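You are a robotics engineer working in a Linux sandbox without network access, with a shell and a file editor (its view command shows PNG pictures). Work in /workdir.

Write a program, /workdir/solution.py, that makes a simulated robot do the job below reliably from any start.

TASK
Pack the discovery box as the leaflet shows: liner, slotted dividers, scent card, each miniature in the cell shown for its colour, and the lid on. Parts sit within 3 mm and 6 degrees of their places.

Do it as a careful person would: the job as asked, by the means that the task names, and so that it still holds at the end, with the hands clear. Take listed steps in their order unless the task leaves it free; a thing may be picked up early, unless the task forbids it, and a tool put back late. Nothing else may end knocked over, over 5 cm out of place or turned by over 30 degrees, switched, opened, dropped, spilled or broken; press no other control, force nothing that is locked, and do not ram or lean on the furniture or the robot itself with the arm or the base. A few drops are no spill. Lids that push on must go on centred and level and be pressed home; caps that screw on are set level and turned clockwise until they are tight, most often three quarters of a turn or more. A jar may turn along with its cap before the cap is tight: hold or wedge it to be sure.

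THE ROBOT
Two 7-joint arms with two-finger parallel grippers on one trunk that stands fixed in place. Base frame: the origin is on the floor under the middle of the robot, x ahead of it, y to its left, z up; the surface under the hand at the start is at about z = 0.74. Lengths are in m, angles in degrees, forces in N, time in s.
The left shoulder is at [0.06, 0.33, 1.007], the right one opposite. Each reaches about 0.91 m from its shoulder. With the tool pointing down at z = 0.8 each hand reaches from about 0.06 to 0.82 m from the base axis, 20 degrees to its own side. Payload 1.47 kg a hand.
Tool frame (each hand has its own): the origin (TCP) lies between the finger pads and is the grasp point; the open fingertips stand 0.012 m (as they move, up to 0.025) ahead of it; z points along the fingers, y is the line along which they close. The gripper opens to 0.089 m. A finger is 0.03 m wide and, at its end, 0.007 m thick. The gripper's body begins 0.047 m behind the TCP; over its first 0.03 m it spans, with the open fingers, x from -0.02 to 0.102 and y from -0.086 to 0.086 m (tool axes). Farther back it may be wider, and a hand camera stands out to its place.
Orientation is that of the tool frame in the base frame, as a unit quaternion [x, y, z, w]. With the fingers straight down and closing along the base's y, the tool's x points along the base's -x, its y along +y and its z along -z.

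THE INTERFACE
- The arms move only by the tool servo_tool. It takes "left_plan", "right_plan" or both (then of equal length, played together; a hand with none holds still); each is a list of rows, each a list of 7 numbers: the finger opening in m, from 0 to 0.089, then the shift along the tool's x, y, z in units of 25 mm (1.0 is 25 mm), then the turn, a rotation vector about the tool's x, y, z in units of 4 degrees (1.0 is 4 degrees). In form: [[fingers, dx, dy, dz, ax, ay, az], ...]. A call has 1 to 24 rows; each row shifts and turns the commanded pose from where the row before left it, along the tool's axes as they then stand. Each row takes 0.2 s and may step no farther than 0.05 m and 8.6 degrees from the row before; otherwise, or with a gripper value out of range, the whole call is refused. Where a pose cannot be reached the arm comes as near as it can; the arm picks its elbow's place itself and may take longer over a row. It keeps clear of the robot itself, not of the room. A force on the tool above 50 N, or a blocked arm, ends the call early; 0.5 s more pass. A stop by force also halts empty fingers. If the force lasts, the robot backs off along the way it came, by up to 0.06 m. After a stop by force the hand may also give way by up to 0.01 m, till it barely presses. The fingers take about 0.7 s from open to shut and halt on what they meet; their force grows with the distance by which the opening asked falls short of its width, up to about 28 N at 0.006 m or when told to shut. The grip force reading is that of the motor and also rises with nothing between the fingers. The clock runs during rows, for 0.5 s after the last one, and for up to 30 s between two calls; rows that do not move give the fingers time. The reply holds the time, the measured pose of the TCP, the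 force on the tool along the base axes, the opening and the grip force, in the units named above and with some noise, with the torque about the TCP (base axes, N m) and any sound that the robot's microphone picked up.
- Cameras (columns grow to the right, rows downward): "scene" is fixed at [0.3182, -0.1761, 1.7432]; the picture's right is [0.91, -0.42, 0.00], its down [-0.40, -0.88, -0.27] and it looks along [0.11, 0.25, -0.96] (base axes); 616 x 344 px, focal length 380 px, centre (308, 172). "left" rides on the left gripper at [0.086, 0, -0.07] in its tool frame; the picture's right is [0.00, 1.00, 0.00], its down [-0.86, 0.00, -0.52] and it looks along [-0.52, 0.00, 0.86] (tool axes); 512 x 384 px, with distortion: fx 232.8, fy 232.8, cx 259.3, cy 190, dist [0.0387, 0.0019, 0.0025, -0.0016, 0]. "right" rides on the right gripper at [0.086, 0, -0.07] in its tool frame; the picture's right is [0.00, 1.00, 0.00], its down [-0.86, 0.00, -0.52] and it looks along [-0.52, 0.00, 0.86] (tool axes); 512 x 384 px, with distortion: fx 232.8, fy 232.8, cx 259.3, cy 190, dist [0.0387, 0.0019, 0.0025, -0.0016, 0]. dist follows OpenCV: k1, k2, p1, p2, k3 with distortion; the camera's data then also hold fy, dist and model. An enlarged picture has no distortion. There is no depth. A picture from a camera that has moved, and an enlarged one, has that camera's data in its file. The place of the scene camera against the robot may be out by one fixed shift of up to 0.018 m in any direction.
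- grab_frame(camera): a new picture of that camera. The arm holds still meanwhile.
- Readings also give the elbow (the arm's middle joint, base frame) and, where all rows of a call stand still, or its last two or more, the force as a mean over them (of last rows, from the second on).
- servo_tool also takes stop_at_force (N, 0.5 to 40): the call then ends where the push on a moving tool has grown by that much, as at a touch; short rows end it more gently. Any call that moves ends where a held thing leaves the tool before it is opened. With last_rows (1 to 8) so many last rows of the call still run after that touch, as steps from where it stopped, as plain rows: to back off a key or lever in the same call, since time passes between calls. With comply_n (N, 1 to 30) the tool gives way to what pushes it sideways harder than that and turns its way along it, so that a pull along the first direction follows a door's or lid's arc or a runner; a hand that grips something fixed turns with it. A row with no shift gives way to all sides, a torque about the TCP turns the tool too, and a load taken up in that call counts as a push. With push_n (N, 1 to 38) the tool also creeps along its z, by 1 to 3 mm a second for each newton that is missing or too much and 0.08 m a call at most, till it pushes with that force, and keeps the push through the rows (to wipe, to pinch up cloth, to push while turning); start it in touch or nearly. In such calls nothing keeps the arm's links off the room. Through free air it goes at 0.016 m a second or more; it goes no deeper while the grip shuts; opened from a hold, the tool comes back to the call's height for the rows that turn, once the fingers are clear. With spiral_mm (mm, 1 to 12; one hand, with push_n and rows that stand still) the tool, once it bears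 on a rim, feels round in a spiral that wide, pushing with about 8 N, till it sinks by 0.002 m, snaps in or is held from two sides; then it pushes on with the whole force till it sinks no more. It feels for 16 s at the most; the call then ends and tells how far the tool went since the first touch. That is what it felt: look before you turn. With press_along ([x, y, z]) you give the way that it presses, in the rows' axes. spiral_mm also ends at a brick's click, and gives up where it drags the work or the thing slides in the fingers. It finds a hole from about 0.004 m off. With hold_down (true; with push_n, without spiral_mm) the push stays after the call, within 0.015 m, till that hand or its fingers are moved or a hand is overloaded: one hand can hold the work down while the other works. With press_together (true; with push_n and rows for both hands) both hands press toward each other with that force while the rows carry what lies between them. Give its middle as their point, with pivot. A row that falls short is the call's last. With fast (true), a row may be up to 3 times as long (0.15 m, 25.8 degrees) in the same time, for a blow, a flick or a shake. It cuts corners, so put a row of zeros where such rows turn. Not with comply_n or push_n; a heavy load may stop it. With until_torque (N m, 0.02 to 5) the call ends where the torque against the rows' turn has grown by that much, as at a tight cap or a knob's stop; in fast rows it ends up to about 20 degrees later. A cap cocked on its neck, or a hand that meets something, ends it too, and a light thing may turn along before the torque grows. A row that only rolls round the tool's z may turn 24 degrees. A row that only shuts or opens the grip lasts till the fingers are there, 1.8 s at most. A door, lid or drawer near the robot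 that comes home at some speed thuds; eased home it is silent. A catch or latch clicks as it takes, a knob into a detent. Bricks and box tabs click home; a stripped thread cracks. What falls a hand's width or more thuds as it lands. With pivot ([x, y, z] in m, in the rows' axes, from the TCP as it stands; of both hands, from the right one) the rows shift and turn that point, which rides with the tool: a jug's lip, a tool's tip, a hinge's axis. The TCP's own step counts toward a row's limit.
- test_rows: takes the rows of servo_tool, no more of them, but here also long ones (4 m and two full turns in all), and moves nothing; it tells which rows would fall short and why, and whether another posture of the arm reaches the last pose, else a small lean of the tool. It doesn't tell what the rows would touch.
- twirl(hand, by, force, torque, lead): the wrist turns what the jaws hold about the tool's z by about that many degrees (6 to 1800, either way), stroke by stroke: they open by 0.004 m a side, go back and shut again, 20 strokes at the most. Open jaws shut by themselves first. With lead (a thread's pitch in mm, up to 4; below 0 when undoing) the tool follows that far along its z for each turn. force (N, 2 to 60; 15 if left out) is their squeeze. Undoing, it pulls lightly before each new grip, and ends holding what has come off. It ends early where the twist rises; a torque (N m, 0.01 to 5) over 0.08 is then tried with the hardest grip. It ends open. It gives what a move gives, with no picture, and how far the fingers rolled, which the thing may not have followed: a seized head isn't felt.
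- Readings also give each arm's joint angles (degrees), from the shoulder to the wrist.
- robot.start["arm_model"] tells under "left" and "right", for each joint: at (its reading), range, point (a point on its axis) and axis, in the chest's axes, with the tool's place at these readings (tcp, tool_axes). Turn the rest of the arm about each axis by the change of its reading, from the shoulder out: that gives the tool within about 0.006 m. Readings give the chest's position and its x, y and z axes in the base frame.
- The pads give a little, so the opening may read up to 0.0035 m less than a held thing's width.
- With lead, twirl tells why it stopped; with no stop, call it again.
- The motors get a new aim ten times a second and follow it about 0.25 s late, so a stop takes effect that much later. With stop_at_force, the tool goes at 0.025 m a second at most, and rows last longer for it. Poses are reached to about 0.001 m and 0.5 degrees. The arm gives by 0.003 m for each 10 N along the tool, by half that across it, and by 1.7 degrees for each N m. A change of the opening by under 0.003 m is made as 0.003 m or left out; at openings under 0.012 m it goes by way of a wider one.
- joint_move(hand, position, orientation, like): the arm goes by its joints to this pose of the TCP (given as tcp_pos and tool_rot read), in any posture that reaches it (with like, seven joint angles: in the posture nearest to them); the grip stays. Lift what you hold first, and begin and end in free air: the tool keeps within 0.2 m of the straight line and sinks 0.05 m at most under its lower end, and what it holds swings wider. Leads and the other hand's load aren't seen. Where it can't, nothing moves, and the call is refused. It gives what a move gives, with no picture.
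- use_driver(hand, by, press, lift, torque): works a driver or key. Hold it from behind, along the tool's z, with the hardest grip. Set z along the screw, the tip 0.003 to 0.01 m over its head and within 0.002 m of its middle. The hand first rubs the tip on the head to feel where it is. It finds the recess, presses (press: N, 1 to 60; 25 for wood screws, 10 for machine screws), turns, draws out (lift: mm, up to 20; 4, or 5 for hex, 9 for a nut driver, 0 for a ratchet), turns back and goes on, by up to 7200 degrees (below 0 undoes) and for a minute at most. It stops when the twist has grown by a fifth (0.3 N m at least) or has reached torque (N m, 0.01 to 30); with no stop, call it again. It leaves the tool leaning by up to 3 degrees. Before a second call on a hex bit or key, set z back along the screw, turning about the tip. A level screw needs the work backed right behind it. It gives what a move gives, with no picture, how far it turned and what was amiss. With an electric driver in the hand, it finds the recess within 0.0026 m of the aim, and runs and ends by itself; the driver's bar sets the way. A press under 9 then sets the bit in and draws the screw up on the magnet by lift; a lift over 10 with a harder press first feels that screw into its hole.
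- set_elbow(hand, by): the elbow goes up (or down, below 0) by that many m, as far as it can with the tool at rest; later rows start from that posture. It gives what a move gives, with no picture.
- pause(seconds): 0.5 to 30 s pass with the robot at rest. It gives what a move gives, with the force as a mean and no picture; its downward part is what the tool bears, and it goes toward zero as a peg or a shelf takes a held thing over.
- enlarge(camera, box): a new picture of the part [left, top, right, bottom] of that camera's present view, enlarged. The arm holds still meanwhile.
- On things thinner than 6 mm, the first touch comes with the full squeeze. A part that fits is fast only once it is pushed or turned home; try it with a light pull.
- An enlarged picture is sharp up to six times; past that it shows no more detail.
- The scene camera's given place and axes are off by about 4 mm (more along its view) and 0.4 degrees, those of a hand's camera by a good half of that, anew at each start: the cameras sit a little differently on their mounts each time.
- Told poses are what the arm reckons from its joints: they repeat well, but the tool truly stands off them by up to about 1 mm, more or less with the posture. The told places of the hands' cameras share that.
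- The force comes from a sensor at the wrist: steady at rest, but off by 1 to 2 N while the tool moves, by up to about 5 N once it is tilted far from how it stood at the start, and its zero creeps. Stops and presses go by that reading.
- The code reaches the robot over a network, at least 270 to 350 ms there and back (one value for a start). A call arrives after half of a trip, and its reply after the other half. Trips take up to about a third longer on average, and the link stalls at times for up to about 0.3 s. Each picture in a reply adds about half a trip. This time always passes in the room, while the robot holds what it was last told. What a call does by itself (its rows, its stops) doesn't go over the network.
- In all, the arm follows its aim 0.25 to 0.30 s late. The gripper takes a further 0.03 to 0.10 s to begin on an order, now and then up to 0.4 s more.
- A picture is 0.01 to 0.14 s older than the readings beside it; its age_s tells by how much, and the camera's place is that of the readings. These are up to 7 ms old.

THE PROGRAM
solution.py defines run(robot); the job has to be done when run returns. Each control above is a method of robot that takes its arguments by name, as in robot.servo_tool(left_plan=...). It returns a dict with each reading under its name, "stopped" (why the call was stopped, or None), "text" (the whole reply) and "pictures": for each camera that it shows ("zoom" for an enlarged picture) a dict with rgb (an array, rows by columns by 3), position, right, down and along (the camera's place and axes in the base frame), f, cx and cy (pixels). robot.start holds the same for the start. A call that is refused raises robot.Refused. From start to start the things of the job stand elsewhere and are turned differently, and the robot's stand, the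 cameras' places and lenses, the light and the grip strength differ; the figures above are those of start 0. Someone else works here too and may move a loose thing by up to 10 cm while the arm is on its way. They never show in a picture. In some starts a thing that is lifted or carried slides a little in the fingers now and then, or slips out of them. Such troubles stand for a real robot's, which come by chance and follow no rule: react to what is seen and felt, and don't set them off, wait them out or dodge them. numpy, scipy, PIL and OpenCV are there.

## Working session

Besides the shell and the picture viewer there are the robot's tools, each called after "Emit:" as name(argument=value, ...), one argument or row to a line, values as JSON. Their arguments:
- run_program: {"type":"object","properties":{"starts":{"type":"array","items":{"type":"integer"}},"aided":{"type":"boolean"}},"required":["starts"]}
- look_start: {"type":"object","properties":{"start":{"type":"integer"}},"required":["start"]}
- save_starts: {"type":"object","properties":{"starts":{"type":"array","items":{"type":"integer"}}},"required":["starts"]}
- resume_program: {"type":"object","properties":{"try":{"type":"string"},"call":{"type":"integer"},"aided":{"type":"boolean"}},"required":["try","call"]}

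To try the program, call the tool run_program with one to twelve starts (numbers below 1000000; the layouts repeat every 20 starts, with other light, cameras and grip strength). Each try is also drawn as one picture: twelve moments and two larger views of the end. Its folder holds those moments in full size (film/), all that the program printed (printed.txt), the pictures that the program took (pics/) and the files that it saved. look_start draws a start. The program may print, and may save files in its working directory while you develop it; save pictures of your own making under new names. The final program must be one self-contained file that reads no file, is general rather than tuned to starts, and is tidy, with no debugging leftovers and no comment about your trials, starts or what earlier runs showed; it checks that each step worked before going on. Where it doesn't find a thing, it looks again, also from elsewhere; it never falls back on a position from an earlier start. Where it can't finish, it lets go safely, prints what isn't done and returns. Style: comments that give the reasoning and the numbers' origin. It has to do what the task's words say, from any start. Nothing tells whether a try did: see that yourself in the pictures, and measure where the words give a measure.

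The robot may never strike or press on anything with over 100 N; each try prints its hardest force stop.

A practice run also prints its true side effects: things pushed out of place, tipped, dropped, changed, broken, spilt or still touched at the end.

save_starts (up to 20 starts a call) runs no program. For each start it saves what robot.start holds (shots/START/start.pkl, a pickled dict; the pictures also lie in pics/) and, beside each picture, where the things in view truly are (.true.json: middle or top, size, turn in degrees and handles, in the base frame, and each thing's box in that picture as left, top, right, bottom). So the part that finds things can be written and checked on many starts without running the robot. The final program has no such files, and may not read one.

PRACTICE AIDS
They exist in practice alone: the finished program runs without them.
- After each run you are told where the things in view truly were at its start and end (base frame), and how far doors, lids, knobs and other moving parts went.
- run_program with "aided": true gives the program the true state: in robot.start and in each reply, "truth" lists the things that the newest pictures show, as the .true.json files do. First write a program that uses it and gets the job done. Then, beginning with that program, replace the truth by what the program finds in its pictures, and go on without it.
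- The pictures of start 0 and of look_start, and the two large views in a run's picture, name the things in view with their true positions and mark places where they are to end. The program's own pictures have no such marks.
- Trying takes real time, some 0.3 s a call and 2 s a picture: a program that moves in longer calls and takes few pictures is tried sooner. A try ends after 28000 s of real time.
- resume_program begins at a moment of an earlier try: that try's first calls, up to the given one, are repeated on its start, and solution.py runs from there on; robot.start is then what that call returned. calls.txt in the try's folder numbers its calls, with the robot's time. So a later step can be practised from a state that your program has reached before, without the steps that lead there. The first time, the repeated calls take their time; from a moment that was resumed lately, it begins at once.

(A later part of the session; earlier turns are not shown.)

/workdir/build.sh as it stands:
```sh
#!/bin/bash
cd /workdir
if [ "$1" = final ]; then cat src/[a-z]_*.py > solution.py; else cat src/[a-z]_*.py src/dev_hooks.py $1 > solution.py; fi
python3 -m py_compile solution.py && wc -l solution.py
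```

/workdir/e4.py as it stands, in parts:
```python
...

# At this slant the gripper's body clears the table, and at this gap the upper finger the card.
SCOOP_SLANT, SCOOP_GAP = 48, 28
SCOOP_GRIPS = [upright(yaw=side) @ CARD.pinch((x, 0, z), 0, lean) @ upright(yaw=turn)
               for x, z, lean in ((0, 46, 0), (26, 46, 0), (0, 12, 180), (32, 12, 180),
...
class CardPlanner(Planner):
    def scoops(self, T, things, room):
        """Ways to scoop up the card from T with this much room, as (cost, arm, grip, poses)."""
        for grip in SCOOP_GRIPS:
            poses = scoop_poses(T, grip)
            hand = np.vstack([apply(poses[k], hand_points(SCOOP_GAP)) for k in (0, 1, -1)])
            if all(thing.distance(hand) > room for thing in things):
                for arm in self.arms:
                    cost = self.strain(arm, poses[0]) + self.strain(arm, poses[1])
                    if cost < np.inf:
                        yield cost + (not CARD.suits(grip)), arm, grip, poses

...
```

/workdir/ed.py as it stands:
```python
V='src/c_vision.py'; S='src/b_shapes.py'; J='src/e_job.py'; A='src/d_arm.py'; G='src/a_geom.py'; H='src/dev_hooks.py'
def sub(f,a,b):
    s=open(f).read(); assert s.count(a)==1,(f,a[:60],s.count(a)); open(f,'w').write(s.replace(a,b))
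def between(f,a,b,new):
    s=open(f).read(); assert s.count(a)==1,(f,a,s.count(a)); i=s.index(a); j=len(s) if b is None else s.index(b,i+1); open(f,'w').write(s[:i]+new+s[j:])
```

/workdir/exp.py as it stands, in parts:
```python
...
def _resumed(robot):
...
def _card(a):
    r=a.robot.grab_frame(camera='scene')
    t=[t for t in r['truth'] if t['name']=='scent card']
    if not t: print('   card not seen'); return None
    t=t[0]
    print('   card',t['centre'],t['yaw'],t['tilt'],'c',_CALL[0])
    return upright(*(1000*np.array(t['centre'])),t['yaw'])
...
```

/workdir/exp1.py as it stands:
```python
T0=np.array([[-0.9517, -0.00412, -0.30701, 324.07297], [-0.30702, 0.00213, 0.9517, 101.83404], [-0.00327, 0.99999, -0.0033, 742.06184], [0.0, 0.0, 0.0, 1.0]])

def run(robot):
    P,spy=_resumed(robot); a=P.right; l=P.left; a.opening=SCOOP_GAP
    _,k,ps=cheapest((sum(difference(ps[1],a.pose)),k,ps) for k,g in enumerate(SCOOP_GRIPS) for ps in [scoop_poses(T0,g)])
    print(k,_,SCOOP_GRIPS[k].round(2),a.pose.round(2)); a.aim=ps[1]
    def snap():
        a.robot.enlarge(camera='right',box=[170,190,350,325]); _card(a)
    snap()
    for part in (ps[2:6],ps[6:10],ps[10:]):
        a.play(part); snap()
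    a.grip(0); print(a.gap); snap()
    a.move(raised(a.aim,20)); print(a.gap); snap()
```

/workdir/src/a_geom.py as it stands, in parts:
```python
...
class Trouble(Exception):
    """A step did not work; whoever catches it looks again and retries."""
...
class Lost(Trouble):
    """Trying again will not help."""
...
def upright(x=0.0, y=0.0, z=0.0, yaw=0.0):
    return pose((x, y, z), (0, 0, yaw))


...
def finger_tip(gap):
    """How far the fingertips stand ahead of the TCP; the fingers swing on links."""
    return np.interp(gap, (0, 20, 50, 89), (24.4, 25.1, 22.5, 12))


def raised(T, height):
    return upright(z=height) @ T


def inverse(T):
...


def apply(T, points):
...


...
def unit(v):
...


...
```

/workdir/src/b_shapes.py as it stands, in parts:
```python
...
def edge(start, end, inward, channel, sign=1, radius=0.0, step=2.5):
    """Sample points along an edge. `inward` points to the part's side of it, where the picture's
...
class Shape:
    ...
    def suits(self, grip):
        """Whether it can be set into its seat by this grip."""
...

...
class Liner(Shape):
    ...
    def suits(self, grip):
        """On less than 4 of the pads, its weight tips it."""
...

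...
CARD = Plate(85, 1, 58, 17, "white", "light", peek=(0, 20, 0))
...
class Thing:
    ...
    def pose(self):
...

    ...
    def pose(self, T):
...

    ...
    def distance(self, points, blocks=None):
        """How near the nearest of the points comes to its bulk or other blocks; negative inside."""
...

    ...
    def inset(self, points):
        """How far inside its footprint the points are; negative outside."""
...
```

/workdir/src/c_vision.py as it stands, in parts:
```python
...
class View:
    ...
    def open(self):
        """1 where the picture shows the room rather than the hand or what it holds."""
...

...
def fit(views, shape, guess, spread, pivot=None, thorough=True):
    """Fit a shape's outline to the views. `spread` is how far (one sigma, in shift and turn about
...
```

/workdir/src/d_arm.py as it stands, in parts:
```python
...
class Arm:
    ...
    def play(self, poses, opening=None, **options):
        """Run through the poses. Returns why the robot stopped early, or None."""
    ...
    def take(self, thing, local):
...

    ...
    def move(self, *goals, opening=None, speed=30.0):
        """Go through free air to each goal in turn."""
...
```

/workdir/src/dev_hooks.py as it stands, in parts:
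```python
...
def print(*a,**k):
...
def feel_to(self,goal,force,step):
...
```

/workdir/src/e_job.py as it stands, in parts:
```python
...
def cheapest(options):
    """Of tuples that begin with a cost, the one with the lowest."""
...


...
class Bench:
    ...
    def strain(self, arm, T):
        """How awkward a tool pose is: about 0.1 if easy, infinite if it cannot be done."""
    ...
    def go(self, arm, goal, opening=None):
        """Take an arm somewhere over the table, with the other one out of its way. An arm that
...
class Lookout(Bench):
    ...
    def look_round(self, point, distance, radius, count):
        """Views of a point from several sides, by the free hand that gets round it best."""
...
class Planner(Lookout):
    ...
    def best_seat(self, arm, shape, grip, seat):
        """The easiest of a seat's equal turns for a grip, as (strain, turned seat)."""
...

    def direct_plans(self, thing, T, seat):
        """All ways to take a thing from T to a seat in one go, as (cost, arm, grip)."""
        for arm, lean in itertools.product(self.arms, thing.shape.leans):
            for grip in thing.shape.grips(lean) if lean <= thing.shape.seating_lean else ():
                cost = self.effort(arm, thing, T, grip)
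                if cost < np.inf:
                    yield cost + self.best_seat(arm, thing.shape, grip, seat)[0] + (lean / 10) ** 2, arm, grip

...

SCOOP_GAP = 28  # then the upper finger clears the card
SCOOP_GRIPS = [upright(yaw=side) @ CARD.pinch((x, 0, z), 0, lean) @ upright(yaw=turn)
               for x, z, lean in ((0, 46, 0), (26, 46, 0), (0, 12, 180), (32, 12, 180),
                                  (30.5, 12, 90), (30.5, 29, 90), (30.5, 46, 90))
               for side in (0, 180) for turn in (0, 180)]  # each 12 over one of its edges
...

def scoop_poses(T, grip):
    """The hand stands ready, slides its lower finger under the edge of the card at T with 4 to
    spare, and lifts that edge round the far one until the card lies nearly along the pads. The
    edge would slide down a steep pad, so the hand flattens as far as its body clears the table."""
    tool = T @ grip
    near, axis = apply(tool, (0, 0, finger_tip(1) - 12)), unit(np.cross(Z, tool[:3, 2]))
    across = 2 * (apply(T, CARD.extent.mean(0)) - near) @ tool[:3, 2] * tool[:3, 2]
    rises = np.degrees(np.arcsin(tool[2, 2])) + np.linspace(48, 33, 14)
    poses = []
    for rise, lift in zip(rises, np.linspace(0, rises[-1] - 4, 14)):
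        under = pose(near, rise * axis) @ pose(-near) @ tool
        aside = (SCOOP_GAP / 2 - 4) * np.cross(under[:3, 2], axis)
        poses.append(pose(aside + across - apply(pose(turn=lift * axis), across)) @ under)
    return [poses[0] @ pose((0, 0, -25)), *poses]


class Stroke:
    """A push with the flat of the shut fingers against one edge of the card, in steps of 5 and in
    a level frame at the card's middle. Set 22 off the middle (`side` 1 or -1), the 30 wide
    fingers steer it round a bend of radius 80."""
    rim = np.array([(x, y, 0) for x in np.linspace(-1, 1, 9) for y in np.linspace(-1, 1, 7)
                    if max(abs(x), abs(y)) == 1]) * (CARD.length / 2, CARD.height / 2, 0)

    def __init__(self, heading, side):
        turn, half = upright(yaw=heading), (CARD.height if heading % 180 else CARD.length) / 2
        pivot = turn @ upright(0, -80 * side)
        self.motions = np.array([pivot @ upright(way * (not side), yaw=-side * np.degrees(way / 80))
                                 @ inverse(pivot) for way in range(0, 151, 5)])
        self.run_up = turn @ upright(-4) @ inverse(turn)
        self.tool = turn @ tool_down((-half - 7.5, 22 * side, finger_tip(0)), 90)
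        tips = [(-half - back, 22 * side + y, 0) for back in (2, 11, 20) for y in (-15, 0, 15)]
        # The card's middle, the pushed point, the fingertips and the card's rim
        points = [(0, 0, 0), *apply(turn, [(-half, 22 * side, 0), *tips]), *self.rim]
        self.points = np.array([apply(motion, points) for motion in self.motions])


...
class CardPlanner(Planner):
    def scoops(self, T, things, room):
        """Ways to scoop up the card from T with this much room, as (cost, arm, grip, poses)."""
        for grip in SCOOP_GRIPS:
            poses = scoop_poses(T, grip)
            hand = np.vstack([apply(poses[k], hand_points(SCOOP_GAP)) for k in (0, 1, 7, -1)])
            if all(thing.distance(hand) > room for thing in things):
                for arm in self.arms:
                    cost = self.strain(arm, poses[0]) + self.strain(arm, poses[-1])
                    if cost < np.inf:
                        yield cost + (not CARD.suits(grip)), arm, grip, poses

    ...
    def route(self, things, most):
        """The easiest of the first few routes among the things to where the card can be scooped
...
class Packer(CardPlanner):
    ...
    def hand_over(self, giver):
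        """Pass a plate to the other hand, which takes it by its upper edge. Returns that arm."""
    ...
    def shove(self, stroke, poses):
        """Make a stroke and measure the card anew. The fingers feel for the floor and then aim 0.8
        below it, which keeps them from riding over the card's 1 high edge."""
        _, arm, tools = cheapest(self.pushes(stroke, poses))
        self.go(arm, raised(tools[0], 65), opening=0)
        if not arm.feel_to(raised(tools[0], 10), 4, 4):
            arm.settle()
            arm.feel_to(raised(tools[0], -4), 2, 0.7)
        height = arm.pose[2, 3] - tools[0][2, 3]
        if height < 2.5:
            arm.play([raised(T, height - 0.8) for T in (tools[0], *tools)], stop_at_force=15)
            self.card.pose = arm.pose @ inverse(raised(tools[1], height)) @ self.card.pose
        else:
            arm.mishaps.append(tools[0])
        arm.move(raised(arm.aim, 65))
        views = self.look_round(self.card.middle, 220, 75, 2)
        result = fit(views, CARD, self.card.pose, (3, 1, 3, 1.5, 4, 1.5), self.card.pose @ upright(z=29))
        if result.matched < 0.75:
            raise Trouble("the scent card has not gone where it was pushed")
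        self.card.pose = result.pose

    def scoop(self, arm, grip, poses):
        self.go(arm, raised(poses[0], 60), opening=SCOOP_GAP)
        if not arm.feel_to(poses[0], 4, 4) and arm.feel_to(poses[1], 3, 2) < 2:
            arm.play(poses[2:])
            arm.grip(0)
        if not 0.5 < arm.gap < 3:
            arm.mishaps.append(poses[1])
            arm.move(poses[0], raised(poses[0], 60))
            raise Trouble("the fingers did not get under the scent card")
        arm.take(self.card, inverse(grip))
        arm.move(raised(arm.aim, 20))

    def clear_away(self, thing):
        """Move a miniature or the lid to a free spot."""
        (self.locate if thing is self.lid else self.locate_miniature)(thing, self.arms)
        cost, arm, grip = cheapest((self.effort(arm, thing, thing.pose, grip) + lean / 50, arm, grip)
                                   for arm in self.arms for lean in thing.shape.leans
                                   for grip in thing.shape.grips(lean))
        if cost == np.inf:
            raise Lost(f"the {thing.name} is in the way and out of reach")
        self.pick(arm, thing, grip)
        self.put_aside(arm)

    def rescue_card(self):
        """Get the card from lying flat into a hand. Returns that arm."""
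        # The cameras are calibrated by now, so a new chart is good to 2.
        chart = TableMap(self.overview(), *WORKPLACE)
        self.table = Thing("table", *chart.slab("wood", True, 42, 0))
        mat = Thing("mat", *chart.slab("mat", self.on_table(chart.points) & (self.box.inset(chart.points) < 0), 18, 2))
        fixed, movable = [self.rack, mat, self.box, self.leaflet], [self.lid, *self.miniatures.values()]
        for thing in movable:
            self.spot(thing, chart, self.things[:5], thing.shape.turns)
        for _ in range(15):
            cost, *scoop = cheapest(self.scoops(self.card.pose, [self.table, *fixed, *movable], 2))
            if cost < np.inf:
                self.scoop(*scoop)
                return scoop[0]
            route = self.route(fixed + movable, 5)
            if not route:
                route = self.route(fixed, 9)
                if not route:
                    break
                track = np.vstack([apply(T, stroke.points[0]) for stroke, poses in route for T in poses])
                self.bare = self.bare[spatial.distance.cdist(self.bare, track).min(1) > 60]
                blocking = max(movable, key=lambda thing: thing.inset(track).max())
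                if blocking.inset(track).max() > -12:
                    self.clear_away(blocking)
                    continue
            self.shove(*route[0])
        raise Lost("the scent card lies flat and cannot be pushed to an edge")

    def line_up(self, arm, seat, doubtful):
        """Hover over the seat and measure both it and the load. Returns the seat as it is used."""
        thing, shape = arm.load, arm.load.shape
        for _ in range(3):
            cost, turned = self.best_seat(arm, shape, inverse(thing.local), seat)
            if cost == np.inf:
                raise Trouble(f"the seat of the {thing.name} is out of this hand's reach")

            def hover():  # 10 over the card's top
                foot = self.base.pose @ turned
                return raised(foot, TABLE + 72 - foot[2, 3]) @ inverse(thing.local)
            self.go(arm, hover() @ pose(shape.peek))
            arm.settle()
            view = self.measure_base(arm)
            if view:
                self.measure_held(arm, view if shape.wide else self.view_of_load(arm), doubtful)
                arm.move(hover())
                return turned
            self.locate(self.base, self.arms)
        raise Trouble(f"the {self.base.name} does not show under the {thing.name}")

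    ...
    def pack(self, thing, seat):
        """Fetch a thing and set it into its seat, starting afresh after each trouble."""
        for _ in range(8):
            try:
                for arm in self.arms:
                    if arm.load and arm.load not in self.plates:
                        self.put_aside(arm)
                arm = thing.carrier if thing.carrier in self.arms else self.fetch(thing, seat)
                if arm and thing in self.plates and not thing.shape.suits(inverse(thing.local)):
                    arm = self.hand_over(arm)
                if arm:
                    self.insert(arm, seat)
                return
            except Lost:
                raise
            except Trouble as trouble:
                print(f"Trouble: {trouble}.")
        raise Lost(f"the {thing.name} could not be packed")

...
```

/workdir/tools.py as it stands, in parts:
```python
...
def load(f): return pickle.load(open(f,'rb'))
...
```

Emit:
resume_program(
  try="041_start805",
  call=466,
  aided=true,
)

```text
start 805: the program ran to its end; ended at 1427 s after 17 calls; force stops 0; side effects: none; picture: runs/043_start805/film.png
truly, at the start (base frame, m): discovery box middle [0.58, 0.019, 0.757], turned 0.0 degrees; grooved liner middle [0.629, 0.227, 0.761], turned 48.0 degrees; black divider middle [0.364, 0.312, 0.77], turned -99.0 degrees; yellow divider middle [0.424, 0.302, 0.77], turned -99.0 degrees; black divider middle [0.394, 0.307, 0.77], turned -99.0 degrees; yellow divider middle [0.453, 0.298, 0.77], turned -99.0 degrees; scent card middle [0.483, 0.293, 0.773], turned -99.0 degrees; red miniature middle [0.643, -0.112, 0.768], turned 61.0 degrees; orange miniature middle [0.575, -0.302, 0.768], turned 151.0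 degrees; yellow miniature middle [0.374, 0.0, 0.768], turned 83.0 degrees; green miniature middle [0.708, 0.087, 0.768], turned -135.0 degrees; teal miniature middle [0.509, -0.202, 0.768], turned 170.0 degrees; blue miniature middle [0.567, -0.359, 0.768], turned 44.0 degrees; purple miniature middle [0.503, 0.146, 0.77], turned -46.0 degrees; pink miniature middle [0.388, -0.062, 0.768], turned 5.0 degrees; white miniature middle [0.484, -0.03, 0.77], turned 8.0 degrees
truly, at the end (base frame, m): discovery box middle [0.58, 0.019, 0.757], turned 0.0 degrees; grooved liner middle [0.58, 0.019, 0.766], turned 0.0 degrees; black divider middle [0.58, 0.033, 0.764], turned 180.0 degrees; yellow divider middle [0.596, 0.016, 0.764], turned 90.0 degrees; black divider middle [0.579, 0.0, 0.764], turned 0.0 degrees; yellow divider middle [0.563, 0.017, 0.764], turned 90.0 degrees; scent card middle [0.318, 0.122, 0.741], turned 19.0 degrees; red miniature middle [0.643, -0.112, 0.768], turned 61.0 degrees; orange miniature middle [0.575, -0.302, 0.768], turned 151.0 degrees; yellow miniature middle [0.374, 0.0, 0.768], turned 83.0 degrees; green miniature middle [0.708, 0.087, 0.768], turned -135.0 degrees; teal miniature middle [0.509, -0.202, 0.768], turned 170.0 degrees; blue miniature middle [0.567, -0.359, 0.768], turned 44.0 degrees; purple miniature middle [0.573, 0.287, 0.768], turned -30.0 degrees; pink miniature middle [0.388, -0.062, 0.768], turned 5.0 degrees; white miniature middle [0.484, -0.03, 0.77], turned 8.0 degrees
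4 1.0656025804686804 [[-1.    0.    0.   26.  ]
 [ 0.    1.    0.    0.  ]
 [-0.    0.   -1.   70.44]
 [ 0.    0.    0.    1.  ]] [[ 9.500e-01  2.300e-01  2.000e-01  2.806e+02]
 [ 3.100e-01 -7.100e-01 -6.400e-01  1.504e+02]
 [-0.000e+00  6.700e-01 -7.400e-01  7.579e+02]
 [ 0.000e+00  0.000e+00  0.000e+00  1.000e+00]]
   card [0.314, 0.129, 0.741] 18.0 90 c 2
   card [0.317, 0.126, 0.742] 18.0 88 c 5
   card [0.318, 0.122, 0.741] 19.0 90 c 8
   card [0.318, 0.122, 0.741] 19.0 90 c 11
0.0
   card [0.318, 0.122, 0.741] 19.0 90 c 14
0.0
   card [0.318, 0.122, 0.741] 19.0 90 c 17
```

```bash
cd /workdir && python3 - <<'E'
s=open('exp1.py').read()
s=s[:s.index('def run')]+'''
def sp(T, grip, d):
    tool = T @ grip
    near, axis = apply(tool, (0, 0, finger_tip(1) - 12)), unit(np.cross(Z, tool[:3, 2]))
    across = 2 * (apply(T, CARD.extent.mean(0)) - near) @ tool[:3, 2] * tool[:3, 2]
    rise = np.degrees(np.arcsin(tool[2, 2])) + 48
    under = pose(near, rise * axis) @ pose(-near) @ tool @ pose((0,0,d-12))
    poses = [pose((1-t)*(SCOOP_GAP / 2 - 4) * np.cross(under[:3, 2], axis) + across - apply(pose(turn=t*rise * axis), across)) @ under for t in np.linspace(0,1,8)]
    return [poses[0] @ pose((0, 0, -25)), *poses]
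def run(robot):
    P,spy=_resumed(robot); a=P.right; l=P.left; a.opening=SCOOP_GAP
    a.aim=scoop_poses(T0,SCOOP_GRIPS[4])[1]; ps=sp(T0,SCOOP_GRIPS[4],15)
    def snap():
        a.robot.enlarge(camera='right',box=[170,190,350,325]); _card(a); print(a.gap,a.force)
    a.move(ps[1])
    print(a.play(ps[2:],0)); snap()
    a.move(raised(a.aim,20)); snap()
    print(apply(a.pose@inverse(SCOOP_GRIPS[4]),(0,0,29)))
'''
open('exp1.py','w').write(s)
E
cat exp0.py exp1.py > exp.py; ./build.sh exp.py
```

```text
2580 solution.py
```

Emit:
resume_program(
  try="041_start805",
  call=466,
  aided=true,
)

```text
start 805: the program ran to its end; ended at 1420 s after 7 calls; force stops 0; side effects: set card is still touched; picture: runs/044_start805/film.png
truly, at the start (base frame, m): discovery box middle [0.58, 0.019, 0.757], turned 0.0 degrees; grooved liner middle [0.629, 0.227, 0.761], turned 48.0 degrees; black divider middle [0.364, 0.312, 0.77], turned -99.0 degrees; yellow divider middle [0.424, 0.302, 0.77], turned -99.0 degrees; black divider middle [0.394, 0.307, 0.77], turned -99.0 degrees; yellow divider middle [0.453, 0.298, 0.77], turned -99.0 degrees; scent card middle [0.483, 0.293, 0.773], turned -99.0 degrees; red miniature middle [0.643, -0.112, 0.768], turned 61.0 degrees; orange miniature middle [0.575, -0.302, 0.768], turned 151.0 degrees; yellow miniature middle [0.374, 0.0, 0.768], turned 83.0 degrees; green miniature middle [0.708, 0.087, 0.768], turned -135.0 degrees; teal miniature middle [0.509, -0.202, 0.768], turned 170.0 degrees; blue miniature middle [0.567, -0.359, 0.768], turned 44.0 degrees; purple miniature middle [0.503, 0.146, 0.77], turned -46.0 degrees; pink miniature middle [0.388, -0.062, 0.768], turned 5.0 degrees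; white miniature middle [0.484, -0.03, 0.77], turned 8.0 degrees
truly, at the end (base frame, m): discovery box middle [0.58, 0.019, 0.757], turned 0.0 degrees; grooved liner middle [0.58, 0.019, 0.766], turned 0.0 degrees; black divider middle [0.58, 0.033, 0.764], turned 180.0 degrees; yellow divider middle [0.596, 0.016, 0.764], turned 90.0 degrees; black divider middle [0.579, 0.0, 0.764], turned 0.0 degrees; yellow divider middle [0.563, 0.017, 0.764], turned 90.0 degrees; scent card middle [0.319, 0.12, 0.783], turned 18.0 degrees; red miniature middle [0.643, -0.112, 0.768], turned 61.0 degrees; orange miniature middle [0.575, -0.302, 0.768], turned 151.0 degrees; yellow miniature middle [0.374, 0.0, 0.768], turned 83.0 degrees; green miniature middle [0.708, 0.087, 0.768], turned -135.0 degrees; teal miniature middle [0.509, -0.202, 0.768], turned 170.0 degrees; blue miniature middle [0.567, -0.359, 0.768], turned 44.0 degrees; purple miniature middle [0.573, 0.287, 0.768], turned -30.0 degrees; pink miniature middle [0.388, -0.062, 0.768], turned 5.0 degrees; white miniature middle [0.484, -0.03, 0.77], turned 8.0 degrees
None
   card [0.319, 0.12, 0.763] 18.0 42 c 4
1.2 [-0.7 -0.5  0.5]
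   card [0.319, 0.12, 0.783] 18.0 42 c 7
1.2 [-0.9 -0.8  0.2]
[318.78162408 118.88222079 781.33538503]
```

```bash
cd /workdir && python3 - <<'E'
from ed import *
between(J,'def scoop_poses','class Stroke','''def scoop_poses(T, grip):
    """The hand stands ready, slides its lower finger 15 under the edge of the card at T with 4 to
    spare, and lifts that edge round the far one until the card lies along the pads."""
    tool = T @ grip
    near, axis = apply(tool, (0, 0, finger_tip(1) - 12)), unit(np.cross(Z, tool[:3, 2]))
    rise = SCOOP_SLANT + np.degrees(np.arcsin(tool[2, 2]))
    under = pose(near, rise * axis) @ pose(-near) @ tool @ upright(z=3)
    aside = (SCOOP_GAP / 2 - 4) * np.cross(under[:3, 2], axis)
    across = 2 * (apply(T, CARD.extent.mean(0)) - near) @ tool[:3, 2] * tool[:3, 2]
    poses = [pose((1 - t) * aside + across - apply(pose(turn=t * rise * axis), across)) @ under
             for t in np.linspace(0, 1, 8)]
    return [poses[0] @ upright(z=-28), *poses]


''')
sub(J,'''SCOOP_GAP = 28  # then the upper finger clears the card
''','''# At this slant the gripper's body clears the table, and at this gap the upper finger the card.
SCOOP_SLANT, SCOOP_GAP = 48, 28
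''')
sub(J,"for k in (0, 1, 7, -1)])","for k in (0, 1, -1)])")
sub(J,"cost = self.strain(arm, poses[0]) + self.strain(arm, poses[-1])","cost = self.strain(arm, poses[0]) + self.strain(arm, poses[1])")
sub(J,'''        """Make a stroke and measure the card anew. The fingers feel for the floor and then aim 0.8
        below it, which keeps them from riding over the card's 1 high edge."""''','''        """Make a stroke. The fingers feel for the floor and then aim 0.8 below it, which keeps
        them from riding over the card's 1 high edge."""''')
between(J,'''        views = self.look_round(self.card.middle, 220, 75, 2)''','    def clear_away','''
    def scoop(self, arm, grip, poses):
        """Returns whether the hand has got the card. The fingers shut as the lift begins, or the
        card would slide down the lower pad."""
        self.go(arm, raised(poses[0], 60), opening=SCOOP_GAP)
        if not arm.feel_to(poses[0], 4, 4) and arm.feel_to(poses[1], 3, 2) < 2:
            arm.play(poses[2:], opening=0)
        if 0.5 < arm.gap < 3:
            arm.take(self.card, inverse(grip))
        else:
            print("The fingers did not get under the scent card.")
            arm.mishaps.append(poses[1])
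            arm.move(arm.aim @ upright(z=-28))
        arm.move(raised(arm.aim, 40))
        return arm.load is not None

    def measure_flat_card(self):
        """It may be up to 20 from where it was meant to go."""
        views, T = self.look_round(self.card.middle, 220, 85, 2), self.card.pose
        result = fit(views, CARD, T, (8, 1, 8, 1.5, 7, 1.5), T @ upright(z=CARD.height / 2))
        if result.matched < 0.75:
            raise Trouble("the scent card has not gone where it was pushed")
        self.card.pose = result.pose

''')
between(J,'''        for _ in range(15):
            cost, *scoop''','    def line_up','''        for _ in range(15):
            cost, *scoop = cheapest(self.scoops(self.card.pose, [self.table, *fixed, *movable], 2))
            if cost < np.inf:
                if self.scoop(*scoop):
                    return scoop[0]
            elif route := self.route(fixed + movable, 5) or self.route(fixed, 9):
                track = np.vstack([apply(T, stroke.points[0]) for stroke, poses in route for T in poses])
                self.bare = self.bare[spatial.distance.cdist(self.bare, track).min(1) > 60]
                blocking = max(movable, key=lambda thing: thing.inset(track).max())
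                if blocking.inset(track).max() > -8:
                    self.clear_away(blocking)
                    continue
                self.shove(*route[0])
            else:
                break
            self.measure_flat_card()
        raise Lost("the scent card lies flat and cannot be pushed to an edge")

''')
sub(J,'''                if arm and thing in self.plates and not thing.shape.suits(inverse(thing.local)):
                    arm = self.hand_over(arm)
''','''                if arm and thing in self.plates and not self.can_seat(arm, seat):
                    arm = self.hand_over(arm)
''')
sub(J,'''    def direct_plans(self''','''    def can_seat(self, arm, seat):
        shape, grip = arm.load.shape, inverse(arm.load.local)
        return shape.suits(grip) and self.best_seat(arm, shape, grip, seat)[0] < np.inf

    def direct_plans(self''')
E
sed -n 1,176p src/b_shapes.py
```

```text
# ---------------------------------------------------------------- the parts of the kit
# Their sizes were measured by fitting these outlines to close-ups from several sides.

def edge(start, end, inward, channel, sign=1, radius=0.0, step=2.5):
    """Sample points along an edge. `inward` points to the part's side of it, where the picture's
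    `channel` is higher (sign 1), lower (-1) or just different (0). With a radius, the line is the
    axis of a rounding, whose outline depends on the view."""
    start, end = np.array(start, float), np.array(end, float)
    count = max(1, round(np.linalg.norm(end - start) / step))
    along = unit(end - start)
    return [(*(start + (end - start) * (i + 0.5) / count), *along, *inward,
             CHANNELS.index(channel), sign, radius) for i in range(count)]


def placed(T, outline, eye):
    """The edges of outline(eye) for something that stands at T."""
    R = T[:3, :3]
    return [(*apply(T, e[:3]), *R @ e[3:6], *R @ e[6:9], *e[9:])
            for e in outline(apply(inverse(T), eye))]


def four_sides(eye, one_side):
    """The edges of one_side(k, eye), which describes side k as if it faced +y, on all sides."""
    return [e for k in range(4)
            for e in placed(upright(yaw=90 * k), lambda local: one_side(k, local), eye)]


def walls(outer, inner, height):
    """Four walls from the outer and inner (x low, x high, y low, y high)."""
    return [block((outer[0], inner[0]), outer[2:], (0, height)),
            block((inner[1], outer[1]), outer[2:], (0, height)),
            block(outer[:2], (outer[2], inner[2]), (0, height)),
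            block(outer[:2], (inner[3], outer[3]), (0, height))]


def square_ring(inner, outer):
    return lambda x, y: (np.maximum(abs(x), abs(y)) >= inner) & (np.maximum(abs(x), abs(y)) < outer)


def round_ring(inner, outer):
    return lambda x, y: (np.hypot(x, y) >= inner) & (np.hypot(x, y) < outer)


def strips(x_from, x_to, y_middles, half_width):
    """Strips along x, on both sides of the y axis."""
    return lambda x, y: ((abs(x) >= x_from) & (abs(x) < x_to)
                         & np.any([abs(y - middle) < half_width for middle in y_middles], 0))


class Shape:
    """A kind of part, with its origin under its middle.

    extent        the block that holds it
    solids        blocks that hide what lies behind them
    outline(eye)  the edges that show from `eye`, for measuring its pose
    pattern       (weight, colours, height, region) terms by which it is spotted on the table
    grips(lean)   tool poses that hold it; the fingers then read `width`"""

    turns = range(0, 90, 4)  # headings at which the pattern is tried
    guesses = (0, 90)  # further turns that only the outline can tell apart
    symmetry = 2  # in how many headings it looks and fits the same
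    spread = (2, 2, 1.2, 1, 1, 2)  # of a spotted pose; it may stand on the edge of the 2 mm mat
    leans = (0,)  # of the fingers that hold it; a lean adds reach
    seating_lean = 0  # up to which it can go straight into its seat
    mouth = 40.0  # how far above home its foot meets the seat: the liner's height
    peek = (0, 0, 0)  # where it hovers, in the tool's axes, while it and its seat are measured
    wide = False  # so wide that it hides its seat when it is right over it
    slotted = 0
    push = 3.0  # N with which it is set home
    loose = 0  # up to what height above home it may be let go, to be pressed home afterwards
    colours = ()  # those that could be taken for another part's
    least_upright = 0.5  # cosine of the tilt up to which it is sought after a fall

    @cached_property
    def marks(self):
        """The pattern as (weight, colour, points), to try it in any attitude."""
        x, y = np.random.default_rng(0).uniform(-80, 80, (2, 3000))
        return [(weight, colour, np.c_[x, y, np.full(len(x), height)][region(x, y)][:40])
                for weight, colour, height, region in self.pattern]

    @property
    def bulk(self):
        """The blocks that a hand must keep out of."""
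        return self.solids

    def span(self, grip):
        """What the fingers read when they hold it by this grip."""
        return self.width

    def beyond(self, grip):
        """How much deeper than the grip the fingers may feel their way."""
        return 0

    def reach_down(self, grip):
        """How far below its top the fingertips are."""
        return self.height - apply(grip, [(x, 0, finger_tip(self.width)) for x in (-15, 15)])[:, 2].min()

    def suits(self, grip):
        """Whether it can be set into its seat by this grip."""
        return True

    def stop_short(self, grip):
        """How far above home the fingers have to let go of it."""
        return 0

    def pinch(self, tips, yaw, lean=0.0):
        """The tool pose that has the middle of the fingertips at `tips`."""
        return tool_down(tips, yaw, lean) @ pose((0, 0, -finger_tip(self.width)))


class Box(Shape):
    half, height, wall, floor = (58.5, 61.4), 30.0, 3.0, 3.5
    extent = block((-58.5, 58.5), (-61.4, 61.4), (0, 30))
    solids = walls((-57.5, 57.5, -60.4, 60.4), (-55.8, 55.8, -58.7, 58.7), 29)
    pattern = [(0.6, "maroon", 18, square_ring(45, 58)), (0.4, "maroon", 18, square_ring(0, 30)),
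               (-0.7, "maroon", 18, square_ring(66, 76)), (-1, "gold", 40, square_ring(0, 20))]

    def outline(self, eye):
        def side(k, eye):
            out, r = self.half[1 - k % 2], 1.0
            top, inner = self.height - r, out - self.wall
            if eye[1] > out:
                return edge((-52, out - r, r), (52, out - r, r), Z, "maroon", radius=r)
            return (edge((-54, out - r, top), (54, out - r, top), -Y - Z, "maroon", radius=r)
                    + edge((-50, inner, self.floor), (50, inner, self.floor), Y, "any", 0, step=5))
        return four_sides(eye, side)


class Liner(Shape):
    """Origin under the middle of the nine cells; the card's pocket is on the +y side."""
    height, inner, groove_end, pitch, width = 40.0, 48.5, 51.5, 33.0, 6.0
    pocket = (54.2, 57.5)
    offset = 2.9  # from the cells' middle to the middle of the outer walls
    extent = block((-54.5, 54.5), (-54.5, 60.3), (0, 40))
    solids = walls((-54.2, 54.2, -54.2, 60), (-48.8, 48.8, -48.8, 48.8), 39.7)
    pattern = [(1.2, "white", 41, square_ring(50, 55)), (-0.7, "white", 41, square_ring(0, 35)),
               (-0.5, "white", 41, square_ring(62, 70))]
    guesses, symmetry, colours, leans = (0, 90, 180, 270), 1, ["white"], (0, 20, 35)
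    mouth, peek, wide, loose = Box.height - Box.floor, (-40, 0, 0), True, 9

    def outline(self, eye):
        top, inner = self.height, self.inner

        def side(k, eye):
            edges = []
            for a, b in ((-46, -20), (-13, 13), (20, 46)):
                edges += edge((a, inner, top), (b, inner, top), Y, "light")
            for x in (-self.pitch / 2, self.pitch / 2):
                edges += edge((x - 1, self.groove_end, top), (x + 1, self.groove_end, top), Y, "light")
                if eye[1] < 0 and abs(eye[0] - x) < -0.6 * eye[1]:
                    for s in (-1, 1):
                        edges += edge((x + 1.4 * s, inner, 5), (x + 1.4 * s, inner, 34), s * X,
                                      "light", step=5)
            if k == 0:
                for y, inward in zip(self.pocket, (-Y, Y)):
                    edges += edge((-46, y, top), (46, y, top), inward, "light")
            return edges
        return four_sides(eye, side)

    def grips(self, lean):
        """By the middle of a plain wall, deep enough to hold it level even if it slides."""
        return [upright(yaw=wall) @ self.pinch((0, -self.groove_end, self.height - 18), yaw, lean)
                for wall in (-90, 0, 90) for yaw in (0, 180)]

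    def suits(self, grip):
        """On less than 4 of the pads, its weight tips it."""
        return self.reach_down(grip) > 9

    def stop_short(self, grip):
        """The outer finger stays 1 over the box's rim."""
        return max(self.reach_down(grip) - (self.height - self.mouth - 1), 0)


CELLS = [(x * Liner.pitch, y * Liner.pitch) for y in (1, 0, -1) for x in (-1, 0, 1)]
```

```bash
cd /workdir && sed -n 252,482p src/b_shapes.py
```

```text
    def suits(self, grip):
        return grip[2, 2] < -0.95 and abs(grip[0, 3]) < 28

    def stop_short(self, grip):
        """The fingers that hold a yellow divider do not fit between the black ones."""
        return self.reach_down(grip) if self.slotted < 0 else 0


# A divider stands 26 out of the rack, and the card 18 out of its pocket.
BLACK_DIVIDER = Plate(102, 2, 36, 21, "black", "black", slotted=1)
YELLOW_DIVIDER = Plate(102, 2, 36, 17, "gold", "yellow", slotted=-1)
# It would not show against the white wall that it goes into, so it is measured beside it.
CARD = Plate(85, 1, 58, 17, "white", "light", peek=(0, 20, 0))


class Rack(Shape):
    """A wooden block on a wooden table: it is known by the plates that still stand in it."""
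    extent = block((-63, 63), (-78, 78), (0, 22))
    slots = (-60, -30, 0, 30, 60)
    turns, guesses, symmetry = range(0, 360, 4), (0,), 1

    def __init__(self, stock):
        self.stock = stock

    @property
    def plates(self):
        return [(thing.shape, thing.local) for thing in self.stock
                if getattr(thing.carrier, "shape", None) is self]

    @property
    def solids(self):
        return [self.extent] + [plate.extent + T[:3, 3] + [[0.3], [-0.3]] for plate, T in self.plates]

    @property
    def bulk(self):
        return [self.extent]

    @property
    def pattern(self):
        filled = {T[1, 3]: plate.colour for plate, T in self.plates}
        terms = []
        for y in self.slots:
            colour, height = (filled[y], 35) if y in filled else ("black", 22)
            terms += [(0.4, colour, height, strips(0, 48, [y], 2)),
                      (-0.3, colour, height, strips(58, 66, [y], 4)),
                      (-0.15, colour, height, strips(0, 48, [y - 15, y + 15], 2))]
        return terms

    def outline(self, eye):
        return [e for plate, T in self.plates for e in placed(T, plate.outline, eye)]


class Miniature(Shape):
    """A clear glass block with a coloured core, a label on each side and a round cap."""
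    half, middle, height, width, cap_top = 14.5, 18.0, 56.0, 15.2, 7.1
    extent = block((-14.5, 14.5), (-14.5, 14.5), (0, 56))
    solids = [block((-9, 9), (-9, 9), (3, 30)), block((-4.9, 4.9), (-4.9, 4.9), (33, 55.5))]
    bulk = [block((-14.5, 14.5), (-14.5, 14.5), (0, 36)), block((-7.6, 7.6), (-7.6, 7.6), (36, 56))]
    # (0 for its colour or 1 for white, normal, corners) of the cap, the core's ends and sides,
    # and the labels
    faces = [(0, None, np.array([(7.5 * np.cos(a), 7.5 * np.sin(a), z)
                                 for a in np.arange(8) * np.pi / 4 for z in (38, 56)]))]
    faces += [(0, s * Z, corners_of(block((-11, 11), (-11, 11), (z, z)))) for s, z in ((1, 34), (-1, 4))]
    faces += [(layer, apply(upright(yaw=yaw), Y), apply(upright(yaw=yaw), corners_of(side)))
              for yaw in range(0, 360, 90)
              for layer, side in ((0, block((-11, 11), (12, 12), (4, 33))),
                                  (1, block((-10, 10), (14.7, 14.7), (12.5, 23.5))))]
    lying = pose((-middle, 0, half), (0, 90, 0))  # from the spot under its middle, cap toward +x
    turns, guesses, symmetry = (0,), range(0, 90, 15), 4
    spread = (1.5, 1.5, 1, 2, 2, 5)
    leans, seating_lean = (0, 10, 20, 33, 48), 20  # with more, the fingers do not clear the cells

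    def __init__(self, colour):
        self.colour = colour
        self.colours = [colour, "gold"] if colour in ("yellow", "orange") else [colour]
        self.pattern = [(0.5, colour, 54, round_ring(0, 6)), (0.5, colour, 32, round_ring(0, 11)),
                        (-2, colour, 32, round_ring(26, 36))]

    def outline(self, eye):
        def side(k, eye):
            edges = []
            if 36 - eye[2] < eye[1] < 25:  # the rounded top edges of the core and the glass
                edges += edge((-7, 9, 31.3), (7, 9, 31.3), -Y - Z, "any", 0, radius=3, step=1)
            if abs(eye[1]) < 25 and eye[2] > 36:
                edges += edge((-9, 13, 34.3), (9, 13, 34.3), -Y - Z, "any", 0, radius=1.5, step=2)
            facing = unit(eye - (0, self.half, self.middle))[1]
            if facing > 0.15:  # the label, which fades when it is seen at a flat angle
                step = max(0.65 / facing, 1)
                for s in (-1, 1):
                    z = self.middle + 5.5 * s
                    edges += edge((-9, 14.7, z), (9, 14.7, z), -s * Z, "light", step=step)
                    edges += edge((10 * s, 14.7, 13), (10 * s, 14.7, 23), -s * X, "light", step=0.7 * step)
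            return edges
        edges = four_sides(eye, side)
        for angle in np.radians(np.arange(0, 360, 6)):
            out = np.array([np.cos(angle), np.sin(angle), 0])
            if (out @ eye < 0.3 * np.hypot(*eye[:2])) == (eye[2] > self.height) or np.hypot(*eye[:2]) < 25:
                point, along = self.cap_top * out + self.height * Z, np.cross(Z, out)
                edges += edge(point - 0.1 * along, point + 0.1 * along, Z - out, "any", 0)
        if np.hypot(*eye[:2]) > abs(eye[2] - self.height):  # from the side, the cap's flanks show
            for s in (-1, 1):
                edges += edge(41 * Z, 54 * Z, s * np.cross(Z, eye), "any", 0, self.width / 2, step=1)
        return edges

    def grips(self, lean):
        """By the cap, 14 deep. Leaning fingers move up and along, so that the lower corner of
        their 30 wide tips still clears the liner's top at 40."""
        slope = np.sin(np.radians(lean))
        return [self.pinch((0, 0, 42 + 6 * slope ** 0.5), yaw, lean) @ pose((12 * slope, 0, 0))
                for yaw in range(0, 360, 15)]

    def fallen_grips(self):
        """Across the glass from all round, across the cap, or from end to end. When it lies, the
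        lower corner of the fingertips stays 5 or more over what it lies on."""
        grips = []
        for yaw, lean in itertools.product(range(0, 360, 90), (0, 30, 55, 90, 125, -35, -65, -90, -145)):
            past_axis = np.sign(lean) * max(7.5 - 15 * abs(np.cos(np.radians(lean))), -3)
            grips.append(upright(yaw=yaw) @ self.pinch((-past_axis, 0, self.middle - 1), 0, lean))
        for yaw, lean in itertools.product(range(0, 360, 45), (-90, 90)):
            grips.append(self.pinch((0, 0, self.height - 3), yaw, lean) @ pose((0, 0, 6)))
            grips.append(self.pinch((0, 0, self.height / 2), yaw, lean) @ upright(0, 0, 5, 90))
        return grips

    def span(self, grip):
        if abs(grip[2, 1]) > 0.5:
            return self.height
        return self.width if apply(grip, (0, 0, finger_tip(20)))[2] > 36 else 2 * self.half


class Lid(Shape):
    """Too wide for the fingers, so it is held by its bow, which lies along x."""
    half, height, ribbon, width, colours = Box.half, 40.0, 8.2, 20.0, ["gold", "maroon"]
    mouth, peek, wide, push = Liner.height + Box.floor - Box.height, (-50, 0, 0), True, 10.0
    extent = block((-58.5, 58.5), (-61.4, 61.4), (0, 59))
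    solids = [block((-58, 58), (-61, 61), (0.5, 39.5)), block((-37, 37), (-10.5, 10.5), (40, 59))]

    @property
    def pattern(self):
        def ribbons(x, y):
            return square_ring(0, 57)(x, y) & (np.minimum(abs(x), abs(y)) < 7)

        def quarters(x, y):
            return square_ring(0, 57)(x, y) & (np.minimum(abs(x), abs(y)) > 11)
        return [(0.7, "gold", 40, ribbons), (0.3, "maroon", 40, quarters), (-0.7, "gold", 40, quarters)]

    def outline(self, eye):
        def side(k, eye):
            out, top, edges = self.half[1 - k % 2], self.height, []
            for s in (-1, 1):
                ends = (s * 11, out, top), (s * 56, out, top)
                edges += edge(*ends, -Y, "maroon") if eye[1] < out else edge(*ends, -Y, "any", 0)
                edges += edge((s * self.ribbon, 12, top), (s * self.ribbon, out - 2, top), s * X,
                              "maroon")
                if eye[1] > out + 10:
                    edges += edge((s * 11, out, 0), (s * 56, out, 0), Z, "any", 0, step=5)
            return edges
        return four_sides(eye, side)

    def grips(self, lean):
        return [self.pinch((0, 0, self.height + 2.5), yaw) for yaw in (0, 180)]


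class Leaflet(Shape):
    """A board of 420 x 300 that leans back by 30 degrees; the origin is under its lower edge."""
    extent = block((-210, 210), (0, 400), (0, 264))
    solids, bulk = [], [block((-210, 210), (0, 400), (0, 4))]  # only its foot
    board = pose((0, 0, 4), (-30, 0, 0))
    plan = board @ pose((101.6, 0, 45.2))  # the middle of the drawing "from above"
    pattern = [(0.6, "white", 4, strips(0, 205, [10], 10)), (0.2, "wood", 4, strips(0, 205, [-13], 9)),
               (0.2, "wood", 4, strips(218, 238, [5], 15)), (-0.3, "white", 4, strips(0, 205, [-13], 9)),
               (-0.3, "white", 4, strips(218, 238, [0], 10))]
    turns = range(-120, -59, 2)  # it faces the robot


class Slab(Shape):
    """The table's top or the mat, with its origin in the middle of its upper face."""

    def __init__(self, size):
        self.extent = block(*((-side / 2, side / 2) for side in size), (-50, 0))
        self.solids = [self.extent]


class Thing:
    """A part whose pose is kept relative to what carries it: the table (None), another part or
    an arm."""

    def __init__(self, name, shape, T=None, carrier=None):
        self.name, self.shape, self.local, self.carrier = name, shape, T, carrier
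        self.settled = True  # it stands on the table as far as is known
        self.taken_from = None

    @property
    def known(self):
        return self.local is not None and getattr(self.carrier, "known", True)

    @property
    def pose(self):
        return self.local if self.carrier is None else self.carrier.pose @ self.local

    @pose.setter
    def pose(self, T):
        self.local = T if self.carrier is None else inverse(self.carrier.pose) @ T

    def ride_on(self, carrier):
        T = self.pose
        self.carrier = carrier
        self.pose = T

    def solids(self):
        return [(self.pose, solid) for solid in self.shape.solids]

    def distance(self, points, blocks=None):
        """How near the nearest of the points comes to its bulk or other blocks; negative inside."""
        local = apply(inverse(self.pose), points)
        return min(np.maximum(low - local, local - high).max(-1).min()
                   for low, high in blocks or self.shape.bulk)

    @property
    def middle(self):
        return apply(self.pose, self.shape.extent.mean(0))

    def corners(self, margin=0.0):
        return apply(self.pose, corners_of(self.shape.extent, margin))

    def inset(self, points):
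        """How far inside its footprint the points are; negative outside."""
        flat = apply(inverse(self.pose), points)[..., :2]
        low, high = self.shape.extent[:, :2]
        return np.minimum(flat - low, high - flat).min(-1)
```

```bash
cd /workdir && awk 'length>110 {print FILENAME":"FNR": "$0}' src/[a-e]_*.py; awk 'length>100' src/[a-e]_*.py | wc -l; python3 -m pyflakes --version; python3 -m black --version; python3 t5.py
```

```text
src/c_vision.py:438:             score = sum(weight * self.agreement(colour, (marks - middle) @ R.transpose(0, 2, 1) + places[:, None])
src/e_job.py:501:                       + (self.best_seat(arm, shape, grip, seat)[0] if shape.suits(grip) else 3), arm, grip, None)
src/e_job.py:632:                 keys = np.dstack([poses[..., :2, 3] // 14, heading // 10, inset < 12]).astype(int) % seen.shape
src/e_job.py:837:         mat = Thing("mat", *chart.slab("mat", self.on_table(chart.points) & (self.box.inset(chart.points) < 0), 18, 2))
63
0 [] l0:0.1 l0:0.5 l0:0.2 l0:0.2 l0:0.2 l0:0.2 | l0:0.1 l0:0.9 l0:0.9 r0:0.0 r10:0.1 l0:0.3 r0:0.0 l0:0.0 l0:1.2 | l0:0.2 | lying l0:0.2>(442,52,90) r35:0.8>(674,-88,0) 14s 1s 4s
1 [] l0:0.0 l0:0.9 l0:0.2 l0:0.1 l0:0.1 l0:0.1 | r0:0.1 r0:0.0 l0:0.0 r0:0.1 l0:0.0 r0:0.3 l0:0.2 r0:0.0 r0:0.1 | r0:0.1 | lying r55:0.1>(414,-150,0) r35:0.1>(540,-246,0) 14s 1s 4s
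2 [] l0:0.3 l0:1.3 l0:0.3 l0:0.2 l0:0.2 l0:0.2 | r48:0.9>(556,-24,0) l0:1.3 l0:0.1 r10:0.1 l0:0.6 r10:0.0 r0:0.1>(556,-24,0) l0:0.5 r0:0.0>(556,-24,0) | l0:0.1 | lying XX r35:4.0>(556,-24,0) 14s 8s 2s
3 [] l0:0.2 l0:1.0 l0:0.2 r0:0.6 l0:0.2 l0:0.2 | r0:0.0 r0:0.3 r0:0.1 r0:0.5 r0:0.0 r10:0.2 r0:0.1 r0:0.1 r0:0.0 | r0:0.1 | lying r0:0.0>(585,89,90) r45:0.5>(719,75,90) 13s 1s 2s
4 [] l0:0.4 l0:0.1 l0:0.1 l0:0.1 l0:0.1 l0:0.1 | r0:0.1 r0:0.0 r0:0.1 r0:0.0 r0:0.0 r20:0.2>(516,-72,0) l0:0.1 r0:0.1 r0:0.0 | r0:0.0 | lying r0:0.1>(498,-72,90) r0:0.0>(538,-110,90) 13s 4s 3s
5 [] l0:0.1 l0:0.5 l0:0.4 l0:0.2 l0:0.2 l0:0.2 | r0:0.1 r0:0.0 l0:0.1 l0:0.5 r0:0.0 r0:0.1 l0:0.0 r0:0.0 r0:0.0 | r0:0.2 | lying r35:0.3>(658,-102,0) r35:2.2>(594,-192,0) 14s 1s 3s
6 [] l0:0.3 l0:1.1 l0:0.2 l0:0.2 l0:0.2 l0:0.2 | r0:0.1 r10:0.2 r0:0.1 r0:0.1 r48:0.2>(548,-328,0) l0:0.0 r0:0.1 l0:0.0 l0:0.1 | r0:0.0 | lying r25:0.0>(721,-175,90) r55:0.3>(420,-338,0) 14s 2s 2s
7 [] l0:0.0 l0:1.5 l0:0.5 l0:0.2 l0:0.2 l0:0.2 | l0:0.0 l0:0.1 l0:0.2 r0:1.1 r0:0.0 r0:0.0 l0:0.0 l0:0.2 l10:0.1 | r0:0.1 | lying l0:0.6>(607,225,90) l0:0.1>(517,323,90) 14s 1s 3s
8 [] l0:0.2 l0:1.1 l0:0.1 l0:0.1 l0:0.1 l0:0.1 | r0:0.1 r0:0.1 l0:0.6 l0:0.1 r0:0.1 r0:0.0 l0:0.0 r0:0.0 r0:0.0 | r0:0.1 | lying r0:0.1>(414,4,90) l45:0.6>(521,115,90) 14s 1s 3s
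9 [] l0:0.1 l0:1.1 l0:0.1 l0:0.1 l0:0.1 l0:0.2 | l0:0.1 r10:0.0 r10:0.1 l0:0.7 r0:0.0 r10:0.0 l0:0.0 r0:0.1 r0:0.1 | r0:0.1 | lying l0:0.1>(398,28,90) r35:0.5>(630,-224,0) 14s 1s 3s
10 [] l0:0.1 l0:0.4 l0:0.1 l0:0.1 l0:0.1 l0:0.1 | r0:0.1 r20:0.3>(580,-212,0) r0:0.2 r0:0.1 r0:0.0 r10:0.4 r0:0.1 r0:0.2 r10:0.2 | r0:0.1 | lying r0:0.1>(567,-199,90) r45:7.2>(656,22,90) 14s 3s 1s
11 [] l0:0.0 l0:0.7 l0:0.1 l0:0.1 l0:0.1 l0:0.1 | r0:0.1 r0:0.2 r0:0.0 r0:0.1 r0:1.0 r0:0.0 r0:0.3 r0:0.1 r0:0.1 | r0:0.3 | lying r55:1.1>(506,-104,0) r0:0.2>(592,-62,90) 13s 1s 3s
12 [] l0:0.0 l0:0.6 l0:0.3 l0:0.1 l0:0.1 l0:0.1 | r0:0.0>(454,2,0) r0:0.1>(454,2,0) r0:0.0>(454,2,0) r10:0.3>(454,2,0) l10:1.1 l10:0.8 l10:0.3 r0:0.1>(454,2,0) r0:0.1>(454,2,0) | l0:0.7 | lying r55:3.5>(420,-48,0) r45:0.1>(542,32,90) 14s 22s 3s
13 [] l0:0.1 l0:0.4 l0:0.3 l0:0.3 l0:0.3 l0:0.3 | r0:0.0 r0:0.1 r0:0.1 l0:0.1 r0:0.0 r0:0.0 l0:0.0 r0:0.1 r0:0.0 | r0:0.1 | lying r55:1.2>(314,-10,0) r35:0.1>(632,-60,0) 14s 1s 3s
14 [] l0:0.1 l0:0.5 l0:0.5 l0:0.2 l0:0.2 l0:0.2 | r0:0.1 r0:0.0 l0:0.0 r0:0.0 r0:0.4 r0:0.2 l0:0.2 r0:0.1 r0:0.1 | r0:0.1 | lying r0:0.2>(411,-251,90) r55:0.6>(404,-196,0) 14s 1s 3s
15 [] l0:2.1 l0:0.2 l0:0.2 l0:0.2 l0:0.2 l0:0.2 | r0:0.2 r0:0.0 r0:0.0 r0:0.0 r0:0.1 r0:0.1 r0:0.0 r0:0.3 r0:0.4 | r0:0.1 | lying l35:0.2>(580,56,0) r35:0.1>(418,-396,0) 14s 1s 4s
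16 [] l0:0.9 l0:0.1 l0:0.1 l0:0.1 l0:0.1 l0:0.1 | r0:0.1 r0:0.1 l0:0.1 r0:0.1 r0:0.1 r0:0.1 r0:0.1 r10:0.2 r0:0.0 | r0:0.0 | lying r0:0.1>(681,-215,90) r55:0.0>(580,-226,0) 14s 1s 2s
17 [] l0:0.5 l0:0.3 l0:0.3 l0:0.2 l0:0.2 l0:0.2 | r0:0.1 l0:0.3 l0:0.2 l0:0.3 r0:0.0 r0:0.0 r0:0.1 r0:0.2 r0:0.0 | r0:0.0 | lying r35:0.2>(668,-134,0) l45:0.0>(358,28,90) 14s 1s 2s
18 [] l0:0.1 l0:0.1 l0:0.1 l0:0.1 l0:0.1 l0:0.1 | r0:0.1 r0:0.2 r0:0.0 r0:0.0 r0:0.0 r0:0.1 r0:0.0 r0:0.0 r0:0.1 | r0:0.2 | lying r0:0.1>(554,-12,90) r55:4.1>(346,-148,0) 14s 1s 4s
19 [] l0:0.0 l0:0.2 l0:0.2 l0:0.2 l0:0.2 l0:0.2 | l0:0.4 r0:0.1 r0:0.0 r0:0.1 r0:0.0 r0:0.2 l0:0.1 r0:0.0 l0:0.1 | r0:0.1 | lying r35:2.7>(508,-12,0) r35:0.2>(610,16,0) 14s 1s 4s
python3.13: No module named pyflakes
python3.13: No module named black
```

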